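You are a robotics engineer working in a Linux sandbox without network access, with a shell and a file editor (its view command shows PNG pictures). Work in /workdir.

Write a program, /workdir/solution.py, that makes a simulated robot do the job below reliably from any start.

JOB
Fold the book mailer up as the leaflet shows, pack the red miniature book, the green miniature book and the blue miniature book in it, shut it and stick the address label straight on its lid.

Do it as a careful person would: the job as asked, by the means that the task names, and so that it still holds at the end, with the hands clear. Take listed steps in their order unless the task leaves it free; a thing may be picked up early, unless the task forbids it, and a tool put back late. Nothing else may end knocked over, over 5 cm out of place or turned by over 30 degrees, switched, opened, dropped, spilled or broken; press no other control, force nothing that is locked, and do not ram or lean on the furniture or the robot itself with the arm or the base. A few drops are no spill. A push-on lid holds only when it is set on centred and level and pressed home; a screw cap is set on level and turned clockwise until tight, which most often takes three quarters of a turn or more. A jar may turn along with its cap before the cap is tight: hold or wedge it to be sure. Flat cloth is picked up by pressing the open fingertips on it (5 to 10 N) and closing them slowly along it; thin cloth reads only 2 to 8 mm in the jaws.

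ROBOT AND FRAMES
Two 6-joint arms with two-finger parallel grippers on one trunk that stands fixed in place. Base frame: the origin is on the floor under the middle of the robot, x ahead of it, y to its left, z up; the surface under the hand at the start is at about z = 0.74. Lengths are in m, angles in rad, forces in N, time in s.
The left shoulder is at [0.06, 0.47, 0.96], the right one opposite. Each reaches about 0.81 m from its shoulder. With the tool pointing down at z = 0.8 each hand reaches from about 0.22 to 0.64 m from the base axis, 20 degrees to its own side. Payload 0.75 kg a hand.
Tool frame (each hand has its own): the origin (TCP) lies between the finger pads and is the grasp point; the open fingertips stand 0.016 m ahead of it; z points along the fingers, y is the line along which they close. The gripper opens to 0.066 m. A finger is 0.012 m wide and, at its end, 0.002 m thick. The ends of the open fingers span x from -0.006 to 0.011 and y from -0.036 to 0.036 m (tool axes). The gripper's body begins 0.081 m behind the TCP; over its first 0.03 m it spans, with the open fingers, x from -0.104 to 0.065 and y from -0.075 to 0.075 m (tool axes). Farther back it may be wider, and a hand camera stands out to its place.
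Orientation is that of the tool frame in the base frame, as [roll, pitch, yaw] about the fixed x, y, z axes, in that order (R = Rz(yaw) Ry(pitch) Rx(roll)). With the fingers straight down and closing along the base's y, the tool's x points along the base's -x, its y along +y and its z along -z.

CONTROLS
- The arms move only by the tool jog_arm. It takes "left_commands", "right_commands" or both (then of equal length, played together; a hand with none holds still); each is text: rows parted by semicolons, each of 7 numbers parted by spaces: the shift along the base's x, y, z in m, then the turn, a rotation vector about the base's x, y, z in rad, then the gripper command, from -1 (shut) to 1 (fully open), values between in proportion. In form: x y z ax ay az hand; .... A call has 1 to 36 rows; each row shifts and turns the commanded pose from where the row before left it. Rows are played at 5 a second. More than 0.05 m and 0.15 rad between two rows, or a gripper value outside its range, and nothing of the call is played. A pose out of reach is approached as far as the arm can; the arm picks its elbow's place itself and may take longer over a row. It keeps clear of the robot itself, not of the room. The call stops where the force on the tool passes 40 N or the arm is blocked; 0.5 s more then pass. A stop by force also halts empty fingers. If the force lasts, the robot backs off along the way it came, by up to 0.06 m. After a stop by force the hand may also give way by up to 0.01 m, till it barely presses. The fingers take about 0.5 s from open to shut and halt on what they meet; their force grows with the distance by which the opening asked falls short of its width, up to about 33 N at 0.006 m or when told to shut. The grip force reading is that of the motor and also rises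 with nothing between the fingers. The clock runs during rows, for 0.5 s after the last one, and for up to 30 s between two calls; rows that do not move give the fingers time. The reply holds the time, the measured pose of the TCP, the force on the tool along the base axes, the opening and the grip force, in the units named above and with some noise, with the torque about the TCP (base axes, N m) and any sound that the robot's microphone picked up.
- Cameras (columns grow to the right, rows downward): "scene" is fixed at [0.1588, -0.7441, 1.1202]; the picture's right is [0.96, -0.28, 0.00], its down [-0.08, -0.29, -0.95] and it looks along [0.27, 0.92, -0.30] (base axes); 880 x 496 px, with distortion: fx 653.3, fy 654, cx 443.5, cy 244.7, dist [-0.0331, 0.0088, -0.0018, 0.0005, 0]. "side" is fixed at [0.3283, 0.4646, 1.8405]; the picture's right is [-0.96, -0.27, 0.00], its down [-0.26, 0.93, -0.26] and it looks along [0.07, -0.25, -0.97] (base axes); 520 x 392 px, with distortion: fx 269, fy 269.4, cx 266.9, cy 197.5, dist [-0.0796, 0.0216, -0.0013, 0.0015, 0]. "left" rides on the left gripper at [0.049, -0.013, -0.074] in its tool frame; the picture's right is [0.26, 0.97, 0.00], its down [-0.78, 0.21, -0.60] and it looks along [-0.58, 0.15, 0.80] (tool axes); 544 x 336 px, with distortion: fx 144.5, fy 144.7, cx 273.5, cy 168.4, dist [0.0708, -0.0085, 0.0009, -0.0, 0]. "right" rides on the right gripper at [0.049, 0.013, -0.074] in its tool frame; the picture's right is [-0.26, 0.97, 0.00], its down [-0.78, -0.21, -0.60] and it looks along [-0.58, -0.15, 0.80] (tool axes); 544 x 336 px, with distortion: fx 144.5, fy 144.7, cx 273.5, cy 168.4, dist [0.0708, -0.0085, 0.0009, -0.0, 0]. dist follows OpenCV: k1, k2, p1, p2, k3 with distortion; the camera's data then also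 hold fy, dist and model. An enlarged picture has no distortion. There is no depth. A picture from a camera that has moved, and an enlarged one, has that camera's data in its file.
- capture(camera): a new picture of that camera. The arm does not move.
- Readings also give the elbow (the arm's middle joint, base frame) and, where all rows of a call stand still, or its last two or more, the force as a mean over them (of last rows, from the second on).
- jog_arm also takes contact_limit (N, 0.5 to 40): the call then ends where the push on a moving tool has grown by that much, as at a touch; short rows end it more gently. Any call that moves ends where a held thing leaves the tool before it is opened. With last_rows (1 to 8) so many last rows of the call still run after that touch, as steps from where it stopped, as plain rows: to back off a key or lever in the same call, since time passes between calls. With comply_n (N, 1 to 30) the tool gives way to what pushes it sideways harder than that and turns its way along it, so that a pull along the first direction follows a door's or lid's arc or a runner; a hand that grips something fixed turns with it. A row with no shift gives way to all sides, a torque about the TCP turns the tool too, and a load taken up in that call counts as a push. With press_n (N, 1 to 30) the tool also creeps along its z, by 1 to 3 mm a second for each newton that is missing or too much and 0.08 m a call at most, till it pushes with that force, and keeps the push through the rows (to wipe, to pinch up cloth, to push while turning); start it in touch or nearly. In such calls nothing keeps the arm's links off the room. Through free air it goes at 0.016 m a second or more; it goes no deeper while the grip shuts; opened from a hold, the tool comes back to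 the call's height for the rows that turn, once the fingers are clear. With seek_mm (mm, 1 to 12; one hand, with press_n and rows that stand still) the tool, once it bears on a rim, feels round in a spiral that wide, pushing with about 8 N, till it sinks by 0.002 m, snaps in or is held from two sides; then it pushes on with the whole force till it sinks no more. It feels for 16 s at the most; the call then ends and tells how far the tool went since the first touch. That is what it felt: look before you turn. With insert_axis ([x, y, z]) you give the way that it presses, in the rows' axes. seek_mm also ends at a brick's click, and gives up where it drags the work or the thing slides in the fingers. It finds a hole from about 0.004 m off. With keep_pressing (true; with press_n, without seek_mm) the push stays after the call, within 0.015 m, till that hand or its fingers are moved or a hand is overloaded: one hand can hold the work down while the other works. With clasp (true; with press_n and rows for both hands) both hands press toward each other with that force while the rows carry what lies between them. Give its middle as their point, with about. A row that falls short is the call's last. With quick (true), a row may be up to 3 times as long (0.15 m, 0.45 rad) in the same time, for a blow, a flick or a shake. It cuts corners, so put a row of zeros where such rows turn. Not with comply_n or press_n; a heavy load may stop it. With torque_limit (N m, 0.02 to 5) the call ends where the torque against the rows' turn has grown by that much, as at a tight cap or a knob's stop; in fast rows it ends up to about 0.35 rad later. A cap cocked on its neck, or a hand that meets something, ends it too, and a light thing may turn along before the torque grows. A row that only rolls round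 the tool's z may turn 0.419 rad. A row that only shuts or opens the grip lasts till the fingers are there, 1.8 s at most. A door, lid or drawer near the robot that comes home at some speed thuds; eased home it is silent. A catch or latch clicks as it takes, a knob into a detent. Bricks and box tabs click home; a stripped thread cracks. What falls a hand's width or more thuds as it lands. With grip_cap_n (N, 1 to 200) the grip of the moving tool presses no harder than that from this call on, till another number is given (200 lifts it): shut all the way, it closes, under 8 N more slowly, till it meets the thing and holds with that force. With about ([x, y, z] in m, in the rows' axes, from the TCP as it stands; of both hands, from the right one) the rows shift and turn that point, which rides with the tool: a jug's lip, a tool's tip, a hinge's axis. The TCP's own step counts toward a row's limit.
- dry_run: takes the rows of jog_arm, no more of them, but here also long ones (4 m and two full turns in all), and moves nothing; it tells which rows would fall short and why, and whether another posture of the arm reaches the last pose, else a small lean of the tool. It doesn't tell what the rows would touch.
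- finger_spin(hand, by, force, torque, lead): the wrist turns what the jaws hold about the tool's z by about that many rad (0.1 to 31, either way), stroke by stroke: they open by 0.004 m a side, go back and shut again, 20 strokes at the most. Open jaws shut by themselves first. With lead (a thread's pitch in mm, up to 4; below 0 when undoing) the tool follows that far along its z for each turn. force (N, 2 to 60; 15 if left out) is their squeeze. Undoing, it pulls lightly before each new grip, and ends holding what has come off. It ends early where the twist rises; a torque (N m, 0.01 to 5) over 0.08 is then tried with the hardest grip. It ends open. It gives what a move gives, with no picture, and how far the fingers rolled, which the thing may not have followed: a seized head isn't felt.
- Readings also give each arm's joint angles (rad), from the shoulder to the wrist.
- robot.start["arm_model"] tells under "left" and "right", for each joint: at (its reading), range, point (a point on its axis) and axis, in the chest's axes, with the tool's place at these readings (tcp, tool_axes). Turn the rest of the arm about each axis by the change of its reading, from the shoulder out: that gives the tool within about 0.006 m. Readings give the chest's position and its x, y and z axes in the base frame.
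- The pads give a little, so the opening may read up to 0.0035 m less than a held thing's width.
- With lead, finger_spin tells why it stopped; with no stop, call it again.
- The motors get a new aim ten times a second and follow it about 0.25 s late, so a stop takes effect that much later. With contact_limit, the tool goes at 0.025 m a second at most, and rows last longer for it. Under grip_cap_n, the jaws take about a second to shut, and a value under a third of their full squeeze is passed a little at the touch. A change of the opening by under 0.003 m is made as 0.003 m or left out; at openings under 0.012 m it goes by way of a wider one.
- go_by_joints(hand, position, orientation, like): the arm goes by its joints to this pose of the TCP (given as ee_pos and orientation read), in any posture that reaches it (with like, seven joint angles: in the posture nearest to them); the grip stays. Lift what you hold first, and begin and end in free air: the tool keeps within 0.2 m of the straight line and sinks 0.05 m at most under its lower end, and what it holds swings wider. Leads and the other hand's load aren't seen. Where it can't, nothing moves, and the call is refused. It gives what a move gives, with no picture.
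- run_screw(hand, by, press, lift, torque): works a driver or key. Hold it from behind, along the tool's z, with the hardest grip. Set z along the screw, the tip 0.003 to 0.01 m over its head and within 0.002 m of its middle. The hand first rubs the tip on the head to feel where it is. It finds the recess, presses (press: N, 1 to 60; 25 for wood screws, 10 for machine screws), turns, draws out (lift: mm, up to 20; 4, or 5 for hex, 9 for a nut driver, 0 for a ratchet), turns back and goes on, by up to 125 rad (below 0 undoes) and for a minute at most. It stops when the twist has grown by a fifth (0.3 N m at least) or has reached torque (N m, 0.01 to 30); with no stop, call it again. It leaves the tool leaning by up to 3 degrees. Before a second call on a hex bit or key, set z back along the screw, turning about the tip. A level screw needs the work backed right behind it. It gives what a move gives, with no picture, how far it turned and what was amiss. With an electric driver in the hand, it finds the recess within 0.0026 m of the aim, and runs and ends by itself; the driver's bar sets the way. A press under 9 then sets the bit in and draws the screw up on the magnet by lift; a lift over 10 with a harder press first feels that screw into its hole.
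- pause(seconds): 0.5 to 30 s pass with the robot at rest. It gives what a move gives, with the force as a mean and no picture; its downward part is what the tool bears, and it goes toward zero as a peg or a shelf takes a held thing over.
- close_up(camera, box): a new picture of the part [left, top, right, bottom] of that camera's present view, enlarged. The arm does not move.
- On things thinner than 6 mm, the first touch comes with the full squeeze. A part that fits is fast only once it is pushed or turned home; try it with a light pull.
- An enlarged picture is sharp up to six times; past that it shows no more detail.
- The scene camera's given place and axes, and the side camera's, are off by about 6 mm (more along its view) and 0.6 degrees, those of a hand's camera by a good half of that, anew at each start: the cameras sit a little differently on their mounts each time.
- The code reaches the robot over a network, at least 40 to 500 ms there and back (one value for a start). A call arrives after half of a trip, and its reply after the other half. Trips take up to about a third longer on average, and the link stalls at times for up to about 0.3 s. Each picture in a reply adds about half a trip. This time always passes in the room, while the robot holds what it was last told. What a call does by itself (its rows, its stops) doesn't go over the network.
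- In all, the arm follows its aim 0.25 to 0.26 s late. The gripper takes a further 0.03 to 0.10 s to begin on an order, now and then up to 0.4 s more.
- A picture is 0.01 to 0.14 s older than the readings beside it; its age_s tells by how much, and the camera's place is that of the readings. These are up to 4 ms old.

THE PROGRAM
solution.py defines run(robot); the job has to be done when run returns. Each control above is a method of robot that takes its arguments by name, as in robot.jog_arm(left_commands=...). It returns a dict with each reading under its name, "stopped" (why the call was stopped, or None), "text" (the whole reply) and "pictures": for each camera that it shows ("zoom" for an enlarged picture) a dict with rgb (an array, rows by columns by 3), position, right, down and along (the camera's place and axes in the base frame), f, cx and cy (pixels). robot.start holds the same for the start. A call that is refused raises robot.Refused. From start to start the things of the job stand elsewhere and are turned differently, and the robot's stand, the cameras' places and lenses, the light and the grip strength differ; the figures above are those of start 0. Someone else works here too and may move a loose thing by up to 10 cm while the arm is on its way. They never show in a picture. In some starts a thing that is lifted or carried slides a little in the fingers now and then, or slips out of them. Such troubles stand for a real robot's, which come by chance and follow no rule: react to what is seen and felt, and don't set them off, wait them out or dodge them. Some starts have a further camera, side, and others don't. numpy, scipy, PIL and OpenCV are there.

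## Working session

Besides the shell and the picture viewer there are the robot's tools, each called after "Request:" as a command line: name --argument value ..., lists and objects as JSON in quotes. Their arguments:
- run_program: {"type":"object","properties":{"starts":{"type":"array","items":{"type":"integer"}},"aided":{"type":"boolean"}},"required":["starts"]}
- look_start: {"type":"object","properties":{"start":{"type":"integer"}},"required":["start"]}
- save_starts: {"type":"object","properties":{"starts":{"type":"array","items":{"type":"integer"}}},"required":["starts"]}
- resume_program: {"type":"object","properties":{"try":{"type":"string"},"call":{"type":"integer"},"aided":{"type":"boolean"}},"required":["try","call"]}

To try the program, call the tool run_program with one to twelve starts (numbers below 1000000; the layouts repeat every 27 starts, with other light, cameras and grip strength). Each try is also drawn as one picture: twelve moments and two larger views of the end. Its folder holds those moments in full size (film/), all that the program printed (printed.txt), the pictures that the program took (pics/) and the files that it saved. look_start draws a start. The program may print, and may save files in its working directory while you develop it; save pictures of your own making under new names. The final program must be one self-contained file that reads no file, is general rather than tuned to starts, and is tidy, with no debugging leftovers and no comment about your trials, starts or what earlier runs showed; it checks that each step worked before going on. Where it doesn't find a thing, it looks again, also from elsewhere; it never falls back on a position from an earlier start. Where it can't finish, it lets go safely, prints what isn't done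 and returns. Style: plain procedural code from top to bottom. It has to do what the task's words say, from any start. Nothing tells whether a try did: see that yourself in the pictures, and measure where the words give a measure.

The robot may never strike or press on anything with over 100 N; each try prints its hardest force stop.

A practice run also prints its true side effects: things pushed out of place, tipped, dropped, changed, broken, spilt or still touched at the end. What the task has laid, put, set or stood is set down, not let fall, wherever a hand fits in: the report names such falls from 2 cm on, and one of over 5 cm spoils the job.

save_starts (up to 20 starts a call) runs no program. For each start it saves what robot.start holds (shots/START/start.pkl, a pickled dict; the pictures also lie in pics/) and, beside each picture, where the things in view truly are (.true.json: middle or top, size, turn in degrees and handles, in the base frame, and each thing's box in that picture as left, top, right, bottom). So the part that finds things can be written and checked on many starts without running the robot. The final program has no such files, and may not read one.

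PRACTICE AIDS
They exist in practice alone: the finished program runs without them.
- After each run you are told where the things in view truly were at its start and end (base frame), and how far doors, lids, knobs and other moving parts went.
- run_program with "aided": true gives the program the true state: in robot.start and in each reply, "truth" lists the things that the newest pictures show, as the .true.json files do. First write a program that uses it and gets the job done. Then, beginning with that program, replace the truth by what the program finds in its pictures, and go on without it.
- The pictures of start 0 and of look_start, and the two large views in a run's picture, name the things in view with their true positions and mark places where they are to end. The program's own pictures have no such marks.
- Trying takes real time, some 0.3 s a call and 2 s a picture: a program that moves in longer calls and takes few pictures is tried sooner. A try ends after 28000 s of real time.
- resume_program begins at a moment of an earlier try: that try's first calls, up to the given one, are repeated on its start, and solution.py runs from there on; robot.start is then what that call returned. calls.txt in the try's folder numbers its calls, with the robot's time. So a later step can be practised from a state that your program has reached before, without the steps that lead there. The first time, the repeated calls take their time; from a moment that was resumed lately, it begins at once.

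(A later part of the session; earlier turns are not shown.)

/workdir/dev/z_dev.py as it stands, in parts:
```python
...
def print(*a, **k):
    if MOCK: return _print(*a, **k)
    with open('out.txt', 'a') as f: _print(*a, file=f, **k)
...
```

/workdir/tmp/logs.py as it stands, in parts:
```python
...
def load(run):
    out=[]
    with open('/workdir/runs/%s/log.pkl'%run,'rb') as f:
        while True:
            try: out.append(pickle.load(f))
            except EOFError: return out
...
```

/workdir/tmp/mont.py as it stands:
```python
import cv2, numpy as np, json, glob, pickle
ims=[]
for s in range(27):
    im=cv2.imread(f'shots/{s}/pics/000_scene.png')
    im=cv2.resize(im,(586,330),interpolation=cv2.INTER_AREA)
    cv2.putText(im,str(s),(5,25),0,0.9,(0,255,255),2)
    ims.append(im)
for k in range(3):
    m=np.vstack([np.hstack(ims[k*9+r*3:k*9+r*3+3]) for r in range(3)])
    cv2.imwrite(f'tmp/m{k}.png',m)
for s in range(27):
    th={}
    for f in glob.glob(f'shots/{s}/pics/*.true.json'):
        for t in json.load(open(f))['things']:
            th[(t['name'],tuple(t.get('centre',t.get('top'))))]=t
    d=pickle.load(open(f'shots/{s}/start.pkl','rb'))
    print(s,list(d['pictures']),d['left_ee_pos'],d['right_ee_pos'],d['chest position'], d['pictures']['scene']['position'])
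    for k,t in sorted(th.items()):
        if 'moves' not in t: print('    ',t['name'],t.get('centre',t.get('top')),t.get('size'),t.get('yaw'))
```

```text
truly, parts that move: book mailer back wall turns from 90 (shut) to 0 (open) degrees: -0 at the start, -0 to 116.6 on the way, 91.2 at the end; book mailer front wall turns from 90 (shut) to 0 (open) degrees: 0 at the start, 0 to 159.6 on the way, 89.2 at the end; book mailer right outer wall turns from 90 (shut) to 0 (open) degrees: -0 at the start, -0 to 90.5 on the way, 89.6 at the end; book mailer right back ear turns from 90 (shut) to 0 (open) degrees: 0 at the start, -42.1 to 172 on the way, 89.5 at the end; book mailer right front ear turns from 90 (shut) to 0 (open) degrees: -0 at the start, -72.6 to 172 on the way, 89.4 at the end; book mailer right wall top turns from 90 (shut) to 0 (open) degrees: -0 at the start, -0.4 to 98.8 on the way, 92.3 at the end; book mailer lid turns from 90 (shut) to 0 (open) degrees: -0 at the start, -8.4 to 91.5 on the way, 91.5 at the end; book mailer right inner wall turns from 90 (shut) to 0 (open) degrees: -0 at the start, -0 to 111.8 on the way, 87.1 at the end
raise the back wall
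raise the front wall
fold the left back ear in
fold the left front ear in
raise the left wall
roll the left wall in
bend the right wing back
fold the right back ear in
fold the right front ear in
raise the right wall
roll the right wall in
pack the red book
pack the green book
pack the blue book
fold the left wing in
fold the right wing in
shut the lid
stick the label on
done: the mailer is folded, packed, shut and labelled

start 110: the program ran to its end; ended at 1047 s after 621 calls; force stops 0; side effects: none; picture: runs/110_start110/film.png
truly, at the start (base frame, m): book mailer middle [0.378, 0.107, 0.741], turned -117.0 degrees; miniature book middle [0.508, 0.493, 0.76], turned -131.0 degrees; book mailer inside top [0.382, 0.105, 0.743], turned -117.0 degrees; miniature book middle [0.594, 0.427, 0.76], turned -128.0 degrees; miniature book middle [0.68, 0.361, 0.76], turned -125.0 degrees; address label middle [0.358, -0.295, 0.815], turned -88.0 degrees; book mailer right outer wall middle [0.316, -0.013, 0.741], turned to -0.0 degrees (shut 90.0, open 0.0); book mailer right wall top middle [0.3, -0.044, 0.741], turned to -0.0 degrees (shut 90.0, open 0.0); book mailer right front ear middle [0.25, 0.035, 0.741], turned to -0.0 degrees (shut 90.0, open 0.0); book mailer right inner wall middle [0.285, -0.074, 0.741], turned to -0.0 degrees (shut 90.0, open 0.0); book mailer left inner wall middle [0.472, 0.288, 0.741], turned to -0.0 degrees (shut 90.0, open 0.0); book mailer right back ear middle [0.395, -0.039, 0.741], turned to 0.0 degrees (shut 90.0, open 0.0); book mailer left wall top middle [0.456, 0.258, 0.741], turned to -0.0 degrees (shut 90.0, open 0.0); book mailer left front ear middle [0.362, 0.253, 0.741], turned to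 -0.0 degrees (shut 90.0, open 0.0); book board middle [0.594, 0.427, 0.746], turned -128.0 degrees; book mailer front wall middle [0.305, 0.145, 0.741], turned to 0.0 degrees (shut 90.0, open 0.0)
truly, at the end (base frame, m): book mailer middle [0.354, 0.102, 0.741], turned -86.0 degrees; miniature book middle [0.36, 0.043, 0.751], turned 94.0 degrees; book mailer inside top [0.358, 0.102, 0.743], turned -86.0 degrees; miniature book middle [0.352, 0.161, 0.751], turned -88.0 degrees; miniature book middle [0.356, 0.103, 0.751], turned -86.0 degrees; address label middle [0.353, 0.095, 0.804], turned -85.0 degrees; book mailer left wall top middle [0.347, 0.202, 0.804], turned to 92.6 degrees (shut 90.0, open 0.0); book mailer right wall top middle [0.361, 0.002, 0.804], turned to 94.7 degrees (shut 90.0, open 0.0); book mailer left outer wall middle [0.347, 0.205, 0.773], turned to 89.6 degrees (shut 90.0, open 0.0); book mailer left lid wing middle [0.349, 0.194, 0.779], turned to 89.1 degrees (shut 90.0, open 0.0); book mailer left front ear middle [0.318, 0.2, 0.772], turned to 89.4 degrees (shut 90.0, open 0.0); book mailer left inner wall middle [0.347, 0.198, 0.774], turned to 86.8 degrees (shut 90.0, open 0.0); book mailer right outer wall middle [0.361, -0.001, 0.773], turned to 89.6 degrees (shut 90.0, open 0.0); book mailer left back ear middle [0.375, 0.204, 0.771], turned to 89.5 degrees (shut 90.0, open 0.0); book mailer right lid wing middle [0.362, 0.01, 0.779], turned to 89.0 degrees (shut 90.0, open 0.0); book mailer right front ear middle [0.332, 0.0, 0.772], turned to 89.5 degrees (shut 90.0, open 0.0)
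truly, parts that move: book mailer right outer wall turns from 90 (shut) to 0 (open) degrees: -0 at the start, -0.6 to 90.5 on the way, 89.6 at the end; book mailer right wall top turns from 90 (shut) to 0 (open) degrees: -0 at the start, -0 to 99 on the way, 94.7 at the end; book mailer right front ear turns from 90 (shut) to 0 (open) degrees: -0 at the start, -77.2 to 172 on the way, 89.5 at the end; book mailer right inner wall turns from 90 (shut) to 0 (open) degrees: -0 at the start, -0.1 to 109.4 on the way, 84.6 at the end; book mailer left inner wall turns from 90 (shut) to 0 (open) degrees: -0 at the start, -0 to 110.3 on the way, 86.8 at the end; book mailer right back ear turns from 90 (shut) to 0 (open) degrees: 0 at the start, -58 to 172 on the way, 89.5 at the end; book mailer left wall top turns from 90 (shut) to 0 (open) degrees: -0 at the start, -0.5 to 97 on the way, 92.6 at the end; book mailer left front ear turns from 90 (shut) to 0 (open) degrees: -0 at the start, -77.2 to 172 on the way, 89.4 at the end
raise the back wall
raise the front wall
bend the left wing back
fold the left back ear in
fold the left front ear in
raise the left wall
roll the left wall in
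fold the right back ear in
fold the right front ear in
raise the right wall
roll the right wall in
pack the red book
pack the green book
pack the blue book
fold the left wing in
fold the right wing in
shut the lid
stick the label on
done: the mailer is folded, packed, shut and labelled

start 111: the program ran to its end; ended at 1028 s after 629 calls; force stops 0; side effects: none; picture: runs/110_start111/film.png
truly, at the start (base frame, m): book mailer middle [0.316, 0.017, 0.741], turned -103.0 degrees; miniature book middle [0.381, 0.541, 0.76], turned -170.0 degrees; book mailer inside top [0.32, 0.016, 0.743], turned -103.0 degrees; miniature book middle [0.406, 0.436, 0.76], turned -167.0 degrees; miniature book middle [0.43, 0.331, 0.76], turned -164.0 degrees; address label middle [0.35, -0.328, 0.815], turned -105.0 degrees; book mailer back wall middle [0.398, -0.001, 0.741], turned to -0.0 degrees (shut 90.0, open 0.0); book mailer right back ear middle [0.369, -0.12, 0.741], turned to 0.0 degrees (shut 90.0, open 0.0); book mailer right outer wall middle [0.287, -0.114, 0.741], turned to -0.0 degrees (shut 90.0, open 0.0); book mailer lid middle [0.477, -0.018, 0.741], turned to -0.0 degrees (shut 90.0, open 0.0); book mailer right wall top middle [0.279, -0.148, 0.741], turned to -0.0 degrees (shut 90.0, open 0.0); book mailer front wall middle [0.236, 0.035, 0.741], turned to 0.0 degrees (shut 90.0, open 0.0); book mailer right lid wing middle [0.452, -0.131, 0.741], turned to 0.0 degrees (shut 90.0, open 0.0); book mailer right front ear middle [0.21, -0.084, 0.741], turned to -0.0 degrees (shut 90.0, open 0.0); book mailer right inner wall middle [0.272, -0.182, 0.741], turned to -0.0 degrees (shut 90.0, open 0.0); book mailer left back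 ear middle [0.423, 0.119, 0.741], turned to 0.0 degrees (shut 90.0, open 0.0)
truly, at the end (base frame, m): book mailer middle [0.408, 0.068, 0.741], turned -91.0 degrees; miniature book middle [0.41, 0.011, 0.751], turned 90.0 degrees; book mailer inside top [0.412, 0.068, 0.743], turned -91.0 degrees; miniature book middle [0.412, 0.12, 0.751], turned 88.0 degrees; miniature book middle [0.412, 0.065, 0.751], turned -90.0 degrees; address label middle [0.404, 0.062, 0.804], turned -90.0 degrees; book mailer right wall top middle [0.407, -0.032, 0.804], turned to 94.4 degrees (shut 90.0, open 0.0); book mailer left wall top middle [0.409, 0.168, 0.804], turned to 91.5 degrees (shut 90.0, open 0.0); book mailer right outer wall middle [0.407, -0.036, 0.773], turned to 89.6 degrees (shut 90.0, open 0.0); book mailer right lid wing middle [0.409, -0.024, 0.779], turned to 89.1 degrees (shut 90.0, open 0.0); book mailer right front ear middle [0.378, -0.032, 0.772], turned to 89.5 degrees (shut 90.0, open 0.0); book mailer left outer wall middle [0.409, 0.172, 0.773], turned to 89.6 degrees (shut 90.0, open 0.0); book mailer left lid wing middle [0.411, 0.16, 0.779], turned to 89.1 degrees (shut 90.0, open 0.0); book mailer right inner wall middle [0.407, -0.028, 0.773], turned to 84.9 degrees (shut 90.0, open 0.0); book mailer left front ear middle [0.38, 0.168, 0.772], turned to 89.4 degrees (shut 90.0, open 0.0); book mailer left inner wall middle [0.409, 0.164, 0.774], turned to 87.8 degrees (shut 90.0, open 0.0)
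truly, parts that move: book mailer back wall turns from 90 (shut) to 0 (open) degrees: -0 at the start, -0 to 122.8 on the way, 91.2 at the end; book mailer right back ear turns from 90 (shut) to 0 (open) degrees: 0 at the start, -52 to 172 on the way, 89.6 at the end; book mailer right outer wall turns from 90 (shut) to 0 (open) degrees: -0 at the start, -0.4 to 90.5 on the way, 89.6 at the end; book mailer lid turns from 90 (shut) to 0 (open) degrees: -0 at the start, -9.7 to 91.5 on the way, 91.5 at the end; book mailer right wall top turns from 90 (shut) to 0 (open) degrees: -0 at the start, -0 to 98.9 on the way, 94.4 at the end; book mailer front wall turns from 90 (shut) to 0 (open) degrees: 0 at the start, 0 to 160.9 on the way, 89.2 at the end; book mailer right lid wing turns from 90 (shut) to 0 (open) degrees: 0 at the start, -41.3 to 172 on the way, 89.1 at the end; book mailer right front ear turns from 90 (shut) to 0 (open) degrees: -0 at the start, -77.3 to 172 on the way, 89.5 at the end
raise the back wall
raise the front wall
bend the left wing back
fold the left back ear in
fold the left front ear in
raise the left wall
roll the left wall in
fold the right back ear in
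fold the right front ear in
raise the right wall
roll the right wall in
pack the red book
pack the green book
pack the blue book
fold the left wing in
fold the right wing in
shut the lid
stick the label on
done: the mailer is folded, packed, shut and labelled
```

```bash
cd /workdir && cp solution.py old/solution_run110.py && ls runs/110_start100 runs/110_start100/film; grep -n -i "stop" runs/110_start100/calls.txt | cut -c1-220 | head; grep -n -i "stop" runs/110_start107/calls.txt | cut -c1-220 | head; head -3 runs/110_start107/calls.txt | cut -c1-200
```

```text
runs/110_start100:
calls.txt
film
film.png
pics
printed.txt
solution.py

runs/110_start100/film:
00_0s.png
01_42s.png
02_79s.png
03_120s.png
04_178s.png
05_255s.png
06_356s.png
07_498s.png
08_684s.png
09_801s.png
10_937s.png
11_1089s.png
1 1.6 s go_by_joints
2 3.5 s go_by_joints
3 3.6 s capture
```

View /workdir/runs/110_start100/film.png

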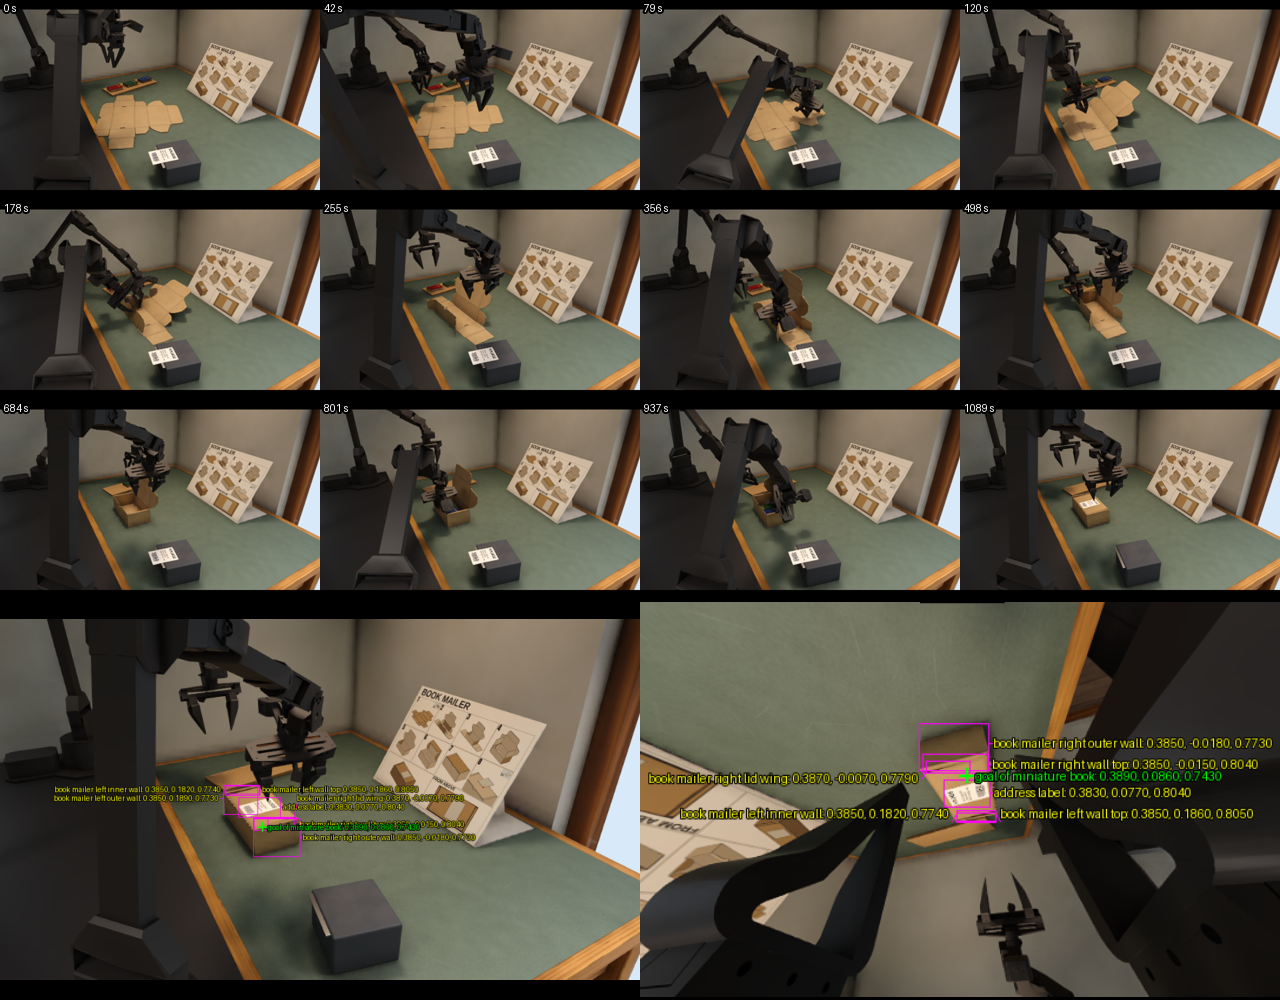

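View /workdir/runs/110_start107/film.png

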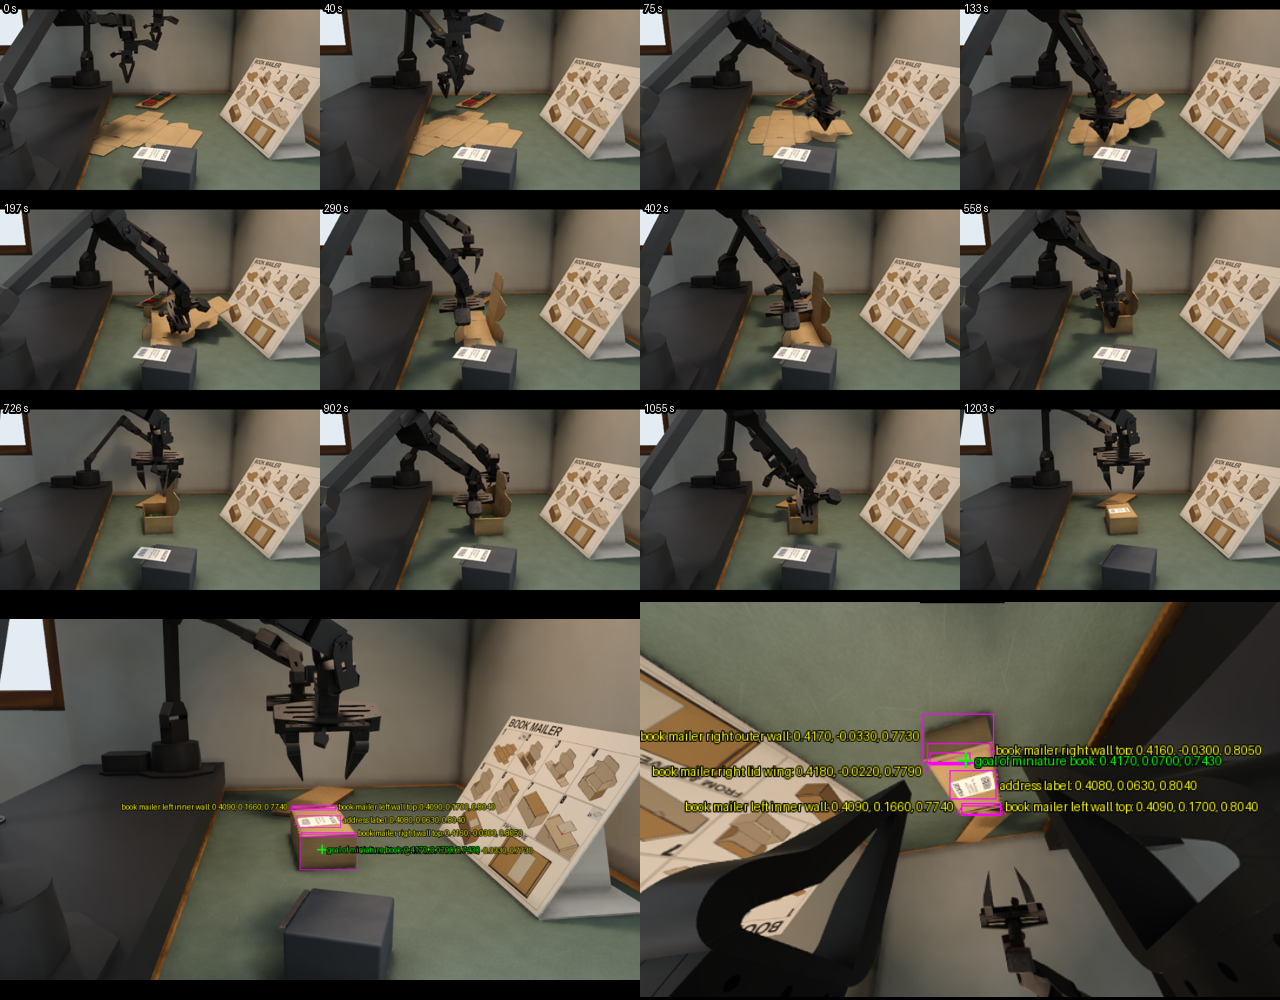

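```bash
cd /workdir && cat mont.py; ls runs/110_start100/pics | wc -l; ls runs/110_start100/pics | sed -n '1,6p'; awk '{print $NF}' runs/110_start107/calls.txt | sort | uniq -c | sort -rn | head; grep -v -E "(jog_arm|capture|close_up|go_by_joints)$" runs/110_start107/calls.txt | head
```

```text
import cv2,sys,numpy as np
# usage: mont.py cols width files...
cols=int(sys.argv[1]); W=int(sys.argv[2]); fs=sys.argv[3:]
ims=[]
for f in fs:
    im=cv2.imread(f); im=cv2.resize(im,(W,int(W*im.shape[0]/im.shape[1])),interpolation=cv2.INTER_AREA if W<im.shape[1] else cv2.INTER_CUBIC)
    cv2.putText(im,f.split('/')[-1][:-4],(4,16),0,0.5,(0,255,255),1); ims.append(im)
H=max(i.shape[0] for i in ims)
ims=[np.vstack([i,np.zeros((H-i.shape[0],W,3),'u1')]) for i in ims]
while len(ims)%cols: ims.append(np.zeros((H,W,3),'u1'))
cv2.imwrite('tmp/a.png',np.vstack([np.hstack(ims[i:i+cols]) for i in range(0,len(ims),cols)]))
356
000_left.json
000_left.png
000_right.json
000_right.png
000_scene.json
000_scene.png
    532 jog_arm
    139 capture
     55 close_up
     11 go_by_joints
```

```bash
cd /workdir && cat tmp/tr.sh; sed -n '380,560p' runs/110_start107/calls.txt | awk '{printf "%s:%d%s ", $1, $2, substr($4,1,2)}'; echo; ls runs/110_start107/pics | grep png | sed -n '100,150p' | tr '\n' ' '; cat runs/110_start107/pics/120_*.json | head -c 700
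```

```text
grep -v "label" runs/$1/out.txt | cut -c1-150 | sed 's/[a-z_<>]*:[0-9]* box//; s/ | l \[[^]]*\]//' | awk '/fingers/{sub(/ *fingers/,""); gsub(/ +/," "); printf "%s", $0; next}{printf "\n%s", $0}'; echo
380:633jo 381:635jo 382:635jo 383:637jo 384:638jo 385:638ca 386:639cl 387:639ca 388:648jo 389:650jo 390:650ca 391:651jo 392:652jo 393:653jo 394:654jo 395:655jo 396:656jo 397:657jo 398:660jo 399:660jo 400:669jo 401:671jo 402:671ca 403:671cl 404:673jo 405:674jo 406:675jo 407:676jo 408:678jo 409:680jo 410:681jo 411:682jo 412:682ca 413:682cl 414:683ca 415:685jo 416:686jo 417:688jo 418:689jo 419:690jo 420:692jo 421:692ca 422:692cl 423:693ca 424:702jo 425:704jo 426:704ca 427:705jo 428:706jo 429:707jo 430:708jo 431:709jo 432:710jo 433:711jo 434:714jo 435:715jo 436:717jo 437:718go 438:719jo 439:721jo 440:723jo 441:723jo 442:724jo 443:726jo 444:727go 445:732jo 446:732cl 447:732cl 448:737jo 449:738ca 450:740jo 451:740ca 452:744jo 453:744ca 454:745jo 455:746jo 456:747jo 457:748jo 458:749jo 459:750jo 460:751jo 461:754jo 462:755jo 463:756jo 464:757go 465:759jo 466:761jo 467:762jo 468:763jo 469:764jo 470:765jo 471:766go 472:772jo 473:772cl 474:772cl 475:777jo 476:777ca 477:779jo 478:779ca 479:783jo 480:783ca 481:784jo 482:785jo 483:786jo 484:787jo 485:788jo 486:789jo 487:790jo 488:793jo 489:793jo 490:804jo 491:807jo 492:807ca 493:807cl 494:808jo 495:808ca 496:809cl 497:810jo 498:810ca 499:811cl 500:813jo 501:813jo 502:814jo 503:815jo 504:817jo 505:819jo 506:820jo 507:821jo 508:821ca 509:822cl 510:822ca 511:823jo 512:823ca 513:823cl 514:824ca 515:826jo 516:827jo 517:828jo 518:829jo 519:830jo 520:832jo 521:832ca 522:832cl 523:833ca 524:834jo 525:834ca 526:834cl 527:835ca 528:837jo 529:838jo 530:839jo 531:840jo 532:841jo 533:842jo 534:843jo 535:844jo 536:844ca 537:845cl 538:845ca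 539:846go 540:848jo 541:856jo 542:859jo 543:860jo 544:860ca 545:860cl 546:862jo 547:864jo 548:866jo 549:868jo 550:868ca 551:868cl 552:871jo 553:872jo 554:878jo 555:885jo 556:886jo 557:887jo 558:888jo 559:888cl 560:888ca 
388_left.png 401_left.png 402_zoom.png 412_left.png 413_zoom.png 414_left.png 421_left.png 422_zoom.png 423_left.png 430_left.png 431_zoom.png 432_left.png 435_left.png 448_left.png 449_zoom.png 458_left.png 459_zoom.png 460_left.png 468_left.png 469_zoom.png 470_left.png 473_left.png 494_zoom.png 495_zoom.png 497_left.png 499_left.png 501_left.png 522_zoom.png 523_zoom.png 525_left.png 527_left.png 529_left.png 542_left.png 543_zoom.png 545_left.png 546_zoom.png 548_left.png 549_zoom.png 558_left.png 559_zoom.png 560_left.png 562_left.png 563_zoom.png 564_left.png 571_left.png 572_zoom.png 573_left.png 575_left.png 576_zoom.png 577_left.png 586_left.png cat: 'runs/110_start107/pics/120_*.json': No such file or directory
```

```bash
cd /workdir && cat dev/d_way.py
```

```text
# ---------------------------------------------------------------- ways through free air

FINGER_BALLS = np.array([(3.5, 1.5, 13, 5), (3.5, 5, 2, 9), (2, 10, -14, 15), (0, 14, -38, 23), (0, 14, -62, 24)]) * MM
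HAND_BALLS = np.array([(0, y, -86, 25) for y in (-58, -29, 0, 29, 58)] + [(x, y, -94, 11) for x in (-25, 25) for y in (-69, 69)] + [
    (54, 0, -80, 27), (-55, 0, -115, 33), (-88, 0, -115, 33), (0, 0, -130, 50), (0, 0, -190, 38)]) * MM
ROBOT_STAND = dict(place=np.array([-0.13, 0.0, 0.0]), size=np.array([0.6, 1.6, 0.09]))
TABLE_END = 0.67


def tool_balls(gap):
    """The fingers and the gripper's body as balls in the tool's axes: x, y, z, radius."""
    finger = FINGER_BALLS + [0, gap / 2, 0, 0]
    return np.r_[finger, finger * [1, -1, 1, 1], HAND_BALLS]


def balls(hand, q, gap):
    """The hand with what it holds and the forearm as balls: middles and radii."""
    p, R = true_pose(hand, q)
    joints = chain(hand, q)[2]
    local = np.r_[tool_balls(gap), S['load'][hand]]
    forearm = joints[2] + np.linspace(0, 0.85, 7)[:, None] * (joints[4] - joints[2])
    return np.r_[p + local[:, :3] @ R.T, forearm], np.r_[local[:, 3], [0.032] * 7]


def to_thing(points, thing):
    """Distances of points from an upright box that stands on the table."""
    x, y, yaw = thing['place']
    d = np.abs((points - [x, y, TABLE]) @ about_z(yaw)) - thing['size'] * [0.5, 0.5, 1]
    return np.linalg.norm(np.maximum(d, 0), axis=-1) + np.minimum(d.max(-1), 0)


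def to_card(points):
    o, B = box_frame()
    return cKDTree(card_points(S['folds']) @ B.T + o).query(points)[0]


def clearances(hand, rows):
    """For each row, how far the arm is from the mailer, the other arm, the table, its left end and what stands on it."""
    middles, radii = map(np.array, zip(*[balls(hand, q, gap) for q, gap, _ in rows]))
    other, sizes = balls(OTHER[hand], S['aim'].get(OTHER[hand], S['q'][OTHER[hand]]), S['grip'][OTHER[hand]])
    gaps = [to_card(middles) - 3 * MM, middles[..., 2] - TABLE, TABLE_END - middles[..., 1], to_thing(middles, ROBOT_STAND) - 10 * MM,
            (np.linalg.norm(middles[..., None, :] - other, axis=-1) - sizes).min(-1) - 5 * MM]
    return (np.min(gaps + [to_thing(middles, thing) for thing in S['things'].values()], 0) - radii).min(1)


def route(hand, p, R, gap=None):
    """Rows to a tool pose: straight if that is clear, else by way of places higher up or farther out."""
    gap = S['grip'][hand] if gap is None else gap
    q0, q1 = S['aim'][hand], posture(hand, p, R)
    ends = clearances(hand, [(q0, S['grip'][hand], FREE), (q1, gap, FREE)])

    def asides(q):
        P, Q = true_pose(hand, q)
        out = np.array([0, -SIDE[hand], 0.3])
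        ways = [(0.0, q)]
        for shift in (0.04 * UP, -0.05 * Q[:, 2], 0.09 * UP, 0.1 * out, 0.15 * UP, 0.1 * out + 0.1 * UP, 0.2 * out,
                      0.18 * out + 0.14 * UP, 0.08 * UP - [0.08, 0, 0]):
            ways.append((np.linalg.norm(shift), true_solve(hand, P + shift, Q, q)))
        return [(length, aside) for length, aside in ways if aside is not None and aside[4] > 0.05]

    def margin(rows, first, last):
        """The least room to spare, where less is asked close to the ends of the way."""
        places = np.array([chain(hand, q)[0] for q, _, _ in rows])
        asked = [15 * MM + 0 * places[:, 0]]
        for q, room, counts in ((q0, ends[0], first), (q1, ends[1], last)):
            asked += [room - 3 * MM + 0.15 * np.linalg.norm(places - chain(hand, q)[0], axis=1)] * counts
        return (clearances(hand, rows) - np.min(asked, 0)).min()

    best = (-np.inf, None)
    for _, a, b in sorted(((da + db, a, b) for da, a in asides(q0) for db, b in asides(q1)), key=lambda way: way[0]):
        stops = [q0] + [a] * (a is not q0) + [b] * (b is not q1) + [q1]
        rows = [row for start, end in zip(stops, stops[1:]) for row in swing(hand, start, end, gap)]
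        room = margin(rows, 1, 1)
        if room > best[0] + 1 * MM:
            best = (room, rows)
        if room >= 0:
            break
    if best[0] < 0: print('   tight route', hand, best[0] / MM, ends / MM)  # DEV
    return best[1]


def go(targets, exact=False):
    """Move the hands one after the other through free air to (place, axes[, opening])."""
    for hand, target in targets.items():
        recover(hand)
        stopped = play({hand: route(hand, *target[:3])})
        if stopped:
            raise Trouble(stopped)
    if exact:
        settle(list(targets))


def move(hand, *poses, **pace):
    """Lead a hand in straight lines through poses."""
    stopped = play({hand: glide(hand, poses, **pace)})
    if stopped:
        raise Trouble(stopped)


def press(hand, *poses, **pace):
    """Lead a hand through poses that press on something; a stop by force only shows that it presses, and is returned."""
    return play({hand: glide(hand, poses, **pace)})


def lag(hand, target):
    return target[0] - true_pose(hand, S['q'][hand])[0]


def creep(hand, poses, ahead=FREE):
    """Lead a loaded hand through poses one by one, aiming ahead by what it lags; returns how far ahead that is at the end."""
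    for target in poses:
        move(hand, (target[0] + ahead, *target[1:]), speed=0.05)
        ahead = ahead + 0.8 * lag(hand, target)
        ahead /= max(1, np.linalg.norm(ahead) / (20 * MM))
    return ahead


def jaws(hand):
    return S['reply'][hand + '_finger_gap'] / MM


def limit_grip(hand, force):
    if S['cap'][hand] != force:
        play({hand: [(S['aim'][hand], S['grip'][hand], S['push'][hand])]}, grip_cap_n=force)
        S['cap'][hand] = force


def drawn_back(target, by):
    """A pose drawn back along the fingers by so many mm."""
    return target[0] - by * MM * target[1][:, 2], target[1], target[2], FREE


def aimed(hand):
    return (*true_pose(hand, S['aim'][hand]), S['grip'][hand], FREE)


def withdraw(hand, by):
    move(hand, drawn_back(aimed(hand), by), speed=0.12)


def unload(*hands, rise=18):
    """Take the push off the fingertips, then lift them straight up."""
    rows = {}
    for hand in hands:
        p, R, gap, _ = aimed(hand)
        p = np.r_[true_pose(hand, S['q'][hand])[0][:2], p[2]]
        rows[hand] = glide(hand, [(p + height * MM * UP, R, gap, FREE) for height in (0, 4, rise)], 0.1)
    play(rows)


def let_go(hand, gap=40, by=60):
    """Take the push off, open the fingers and draw them back."""
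    p, R, grip, _ = aimed(hand)
    move(hand, (p, R, grip, FREE), *[(p, R, gap * MM, FREE)] * 3)
    S['pinch'].pop(hand, None)
    withdraw(hand, by)


# ---------------------------------------------------------------- poses on the mailer
# Steps are written for the right hand, in mm from the middle of the base, and mirrored for the left.


def own_side(hand, place=None):
    """The mailer's origin on the table and its axes, mirrored so that u points to this hand's side."""
    o, B = box_frame(place)
    return o - HALF * UP, B * [SIDE[hand], 1, 1]


def pose(hand, point, axes, gap=0.0, finger=0, push=(0, 0, 0), place=None):
    """Tool pose with the fingertips (or one of them) at a point (u, v, height) on the hand's own side."""
    o, B = own_side(hand, place)
    R = B @ axes
    return (o + B @ np.array(point, float) * MM - R @ (TIP + [0, finger * gap * MM / 2, 0]), R * [1, SIDE[hand], 1],
            gap * MM, B @ np.array(push, float))


def tip_of(hand, target, finger=0):
    o, B = own_side(hand)
    return B.T @ (target[0] + target[1] @ (TIP + [0, SIDE[hand] * finger * target[2] / 2, 0]) - o) / MM


def tip(hand, finger=0):
    """Where the fingertips (or one of them) are: u, v and height in mm, on the hand's own side."""
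    return tip_of(hand, (*true_pose(hand, S['q'][hand]), S['grip'][hand]), finger)


def lower_finger(axes):
    return -np.sign(axes[2, 1])


def swung(name, angle, point):
    """Where a point (u, v, height in mm) of the flat blank gets to as one crease folds, and the turn."""
    panel = PANELS[name]
    r, pivot = turn(panel['axis'] * np.radians(angle)), (panel['pivot'] + HALF * UP) / MM
    return pivot + r @ (np.array(point, float) - pivot), r


def facing(along, closing):
    """Tool axes with the fingers along one direction and closing as nearly as possible along another."""
    z = unit(along)
    x = unit(cross(np.asarray(closing, float), z))
    return np.array([x, cross(z, x), z]).T


def follow(hand, path, start, end, finger=0, speed=0.05, within=1.0, stray=None):
    """Lead a fingertip along path(angle) until it has truly come to the end; False if it does not."""
    goal = tip_of(hand, path(end), finger)
    tangent = tip_of(hand, path(end + 0.5), finger) - tip_of(hand, path(end - 0.5), finger)
    aim = end
    for _ in range(5):
        move(hand, *[path(a) for a in np.linspace(start, aim, 2 + int(abs(aim - start) / 6))[1:]], speed=speed)
        miss = goal - tip(hand, finger)
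        behind = miss @ tangent / (tangent @ tangent)
        if stray is not None and miss @ stray < -1:
            return False
        if behind < within:
            return True
        start, aim = aim, min(aim + 1.3 * behind, end + 35)
    return behind < 3 * within
```

```bash
cd /workdir && P=runs/110_start107/pics; python3 mont.py 3 440 $P/448_left.png $P/473_left.png $P/497_left.png $P/501_left.png $P/529_left.png $P/542_left.png && python3 - <<'E'
import json
for n in ['448_left','473_left','497_left','501_left','529_left']:
    d=json.load(open('/workdir/runs/110_start107/pics/%s.json'%n)); print(n,{k:d[k] for k in ('position','along','right') if k in d})
E
```

```text
448_left {'position': [0.4138, 0.1178, 0.9392], 'along': [-0.3122, -0.1688, -0.9349], 'right': [0.2494, -0.9641, 0.0909]}
473_left {'position': [0.496, 0.4922, 0.9357], 'along': [0.0584, 0.3166, -0.9467], 'right': [-0.9566, 0.2888, 0.0376]}
497_left {'position': [0.3003, 0.4353, 1.0688], 'along': [0.6846, 0.1818, -0.7059], 'right': [-0.3073, 0.9501, -0.0534]}
501_left {'position': [0.5233, 0.4883, 0.9269], 'along': [0.0088, 0.3143, -0.9493], 'right': [-0.9758, 0.2102, 0.0605]}
529_left {'position': [0.5739, 0.4905, 0.9095], 'along': [0.0131, 0.3253, -0.9455], 'right': [-0.9627, 0.2597, 0.0761]}
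```

View /workdir/tmp/a.png

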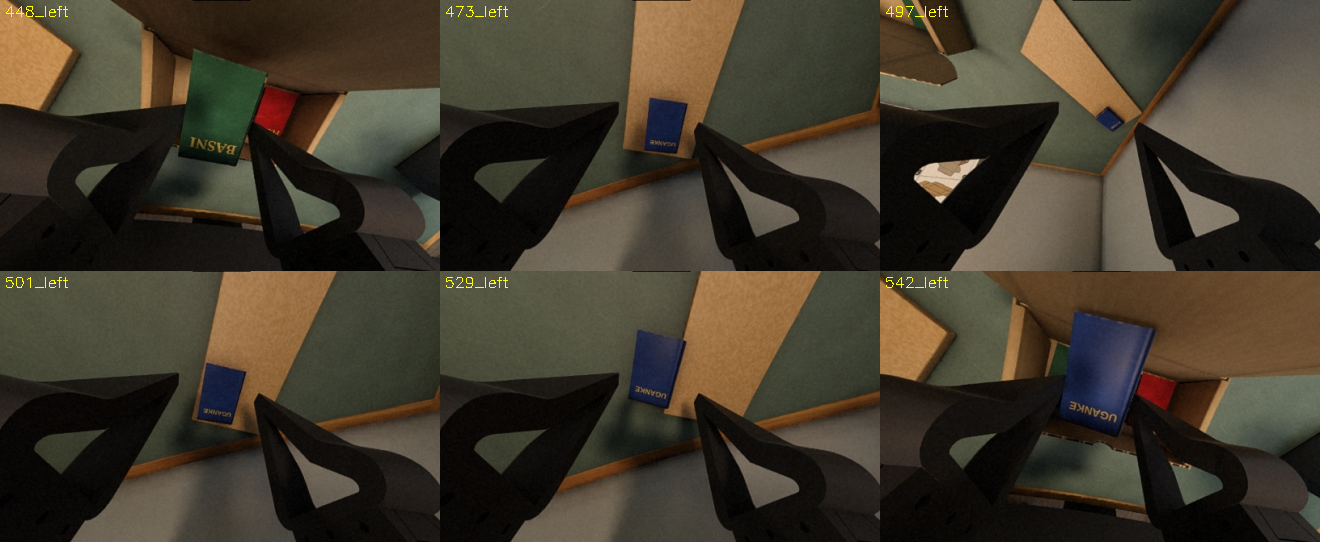

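```bash
cd /workdir && cat > solution.py <<'E'
import numpy as np, cv2
def show(r):
    print({k: r[k] for k in r if k.startswith('left_') or k in ('stopped','clock')})
def run(robot):
    show(robot.start)
    show(robot.pause(seconds=1))
    for c in ('scene', 'left', 'right'):
        robot.capture(camera=c)
    try: robot.capture(camera='side')
    except Exception as e: print(e)
E
```

```text
(no output)
```

Request:
resume_program --try "110_start107" --call 435

```text
start 107: the program ran to its end; ended at 718 s after 5 calls; force stops 2, the hardest at 40 N; side effects: none; picture: runs/111_start107/film.png
truly, at the start (base frame, m): book mailer middle [0.292, 0.035, 0.741], turned -121.0 degrees; miniature book middle [0.39, 0.351, 0.76], turned -32.0 degrees; book mailer inside top [0.296, 0.033, 0.743], turned -121.0 degrees; miniature book middle [0.442, 0.446, 0.76], turned -29.0 degrees; miniature book middle [0.494, 0.541, 0.76], turned -25.0 degrees; address label middle [0.349, -0.331, 0.815], turned -111.0 degrees; book mailer back wall middle [0.364, -0.008, 0.741], turned to -0.0 degrees (shut 90.0, open 0.0); book mailer front wall middle [0.221, 0.077, 0.741], turned to 0.0 degrees (shut 90.0, open 0.0); book mailer right outer wall middle [0.223, -0.081, 0.741], turned to -0.0 degrees (shut 90.0, open 0.0); book mailer right back ear middle [0.3, -0.112, 0.741], turned to 0.0 degrees (shut 90.0, open 0.0); book mailer right front ear middle [0.16, -0.029, 0.741], turned to -0.0 degrees (shut 90.0, open 0.0); book mailer left outer wall middle [0.361, 0.151, 0.741], turned to -0.0 degrees (shut 90.0, open 0.0); book mailer left back ear middle [0.425, 0.098, 0.741], turned to 0.0 degrees (shut 90.0, open 0.0); book mailer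 right wall top middle [0.205, -0.111, 0.741], turned to -0.0 degrees (shut 90.0, open 0.0); book mailer left front ear middle [0.285, 0.182, 0.741], turned to -0.0 degrees (shut 90.0, open 0.0); book mailer lid middle [0.434, -0.05, 0.741], turned to -0.0 degrees (shut 90.0, open 0.0)
truly, at the end (base frame, m): book mailer middle [0.399, 0.075, 0.741], turned -90.0 degrees; miniature book middle [0.405, 0.012, 0.751], turned 91.0 degrees; book mailer inside top [0.403, 0.075, 0.743], turned -90.0 degrees; miniature book middle [0.403, 0.133, 0.751], turned 86.0 degrees; miniature book middle [0.525, 0.524, 0.76], turned -24.0 degrees; address label middle [0.349, -0.331, 0.815], turned -111.0 degrees; book board middle [0.442, 0.446, 0.746], turned -29.0 degrees; book mailer right lid wing middle [0.457, -0.039, 0.854], turned to -14.6 degrees (shut 90.0, open 0.0); book mailer right wall top middle [0.398, -0.025, 0.805], turned to 84.4 degrees (shut 90.0, open 0.0); book mailer right outer wall middle [0.398, -0.028, 0.773], turned to 89.6 degrees (shut 90.0, open 0.0); book mailer right inner wall middle [0.398, -0.021, 0.775], turned to 95.0 degrees (shut 90.0, open 0.0); book mailer tuck flap middle [0.454, 0.075, 0.932], turned to 0.1 degrees (shut 90.0, open 0.0); book mailer lid middle [0.451, 0.075, 0.854], turned to -1.7 degrees (shut 90.0, open 0.0); book mailer front wall middle [0.347, 0.075, 0.773], turned to 89.4 degrees (shut 90.0, open 0.0); label feeder middle [0.389, -0.347, 0.777], turned -111.0 degrees; book mailer back wall middle [0.45, 0.075, 0.773], turned to 90.1 degrees (shut 90.0, open 0.0)
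truly, parts that move: book mailer back wall turns from 90 (shut) to 0 (open) degrees: -0 at the start, -0 to 91.3 on the way, 90.1 at the end; book mailer front wall turns from 90 (shut) to 0 (open) degrees: 0 at the start, 0 to 160.4 on the way, 89.4 at the end; book mailer right outer wall turns from 90 (shut) to 0 (open) degrees: -0 at the start, -0 to 90.5 on the way, 89.6 at the end; book mailer right back ear turns from 90 (shut) to 0 (open) degrees: 0 at the start, -63.9 to 172 on the way, 89.5 at the end; book mailer right front ear turns from 90 (shut) to 0 (open) degrees: -0 at the start, -75.7 to 172 on the way, 89.4 at the end; book mailer left outer wall turns from 90 (shut) to 0 (open) degrees: -0 at the start, -0 to 90.5 on the way, 89.6 at the end; book mailer left back ear turns from 90 (shut) to 0 (open) degrees: 0 at the start, -63.9 to 172 on the way, 89.4 at the end; book mailer right wall top turns from 90 (shut) to 0 (open) degrees: -0 at the start, -0 to 98.8 on the way, 84.4 at the end
{'stopped': 'stopped in row 1 (left hand): the force on the tool passed its limit at 40 N (the readings are from after the stop); the commanded pose is now the measured one', 'clock': 715.7, 'left_ee_pos': [0.4935, 0.5167, 0.7992], 'left_orientation': [-3.135, -0.365, -2.134], 'left_wrist_force': [0.7, 0.4, 1.1], 'left_moment': [-0.08, 0.28, -0.12], 'left_finger_gap': 0.0, 'left_finger_force': 0.1, 'left_joint angles': [-0.225, 0.682, 0.0, 1.489, 0.276, 1.243, 0.658], 'left_elbow': [0.289, 0.5231, 1.1548]}
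{'stopped': None, 'clock': 717.3, 'left_ee_pos': [0.4939, 0.5167, 0.7991], 'left_orientation': [-3.135, -0.365, -2.134], 'left_wrist_force': [-1.4, -0.1, 2.1], 'left_mean force': [-1.46, -0.37, 1.67], 'left_moment': [-0.11, 0.25, -0.04], 'left_finger_gap': 0.0, 'left_finger_force': 0.1, 'left_joint angles': [-0.225, 0.682, 0.0, 1.489, 0.276, 1.241, 0.658], 'left_elbow': [0.29, 0.5229, 1.1551]}
```

```bash
cd /workdir && cat > solution.py <<'E'
import numpy as np, cv2
def run(robot):
    r = robot.start
    print([l for l in r['text'].split('\n') if not l.startswith(('right_', 'chest'))])
    for c in ('scene', 'left'):
        robot.capture(camera=c)
E
python3 mont.py 2 660 runs/111_start107/pics/*scene.png runs/111_start107/pics/*left.png; ls runs/111_start107/pics | tail -8; sed -n '424,446p' runs/110_start107/calls.txt | tr '\n' ';'
```

```text
486_scene.json
486_scene.png
487_left.json
487_left.png
488_right.json
488_right.png
489_side.json
489_side.png
424 702.4 s jog_arm;425 704.4 s jog_arm;426 704.5 s capture;427 705.9 s jog_arm;428 706.9 s jog_arm;429 707.9 s jog_arm;430 708.9 s jog_arm;431 709.9 s jog_arm;432 710.9 s jog_arm;433 711.9 s jog_arm;434 714.7 s jog_arm;435 715.7 s jog_arm;436 717.3 s jog_arm;437 718.2 s go_by_joints;438 719.7 s jog_arm;439 721.5 s jog_arm;440 723.1 s jog_arm;441 723.9 s jog_arm;442 724.7 s jog_arm;443 726.3 s jog_arm;444 727.1 s go_by_joints;445 732.6 s jog_arm;446 732.7 s close_up;
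```

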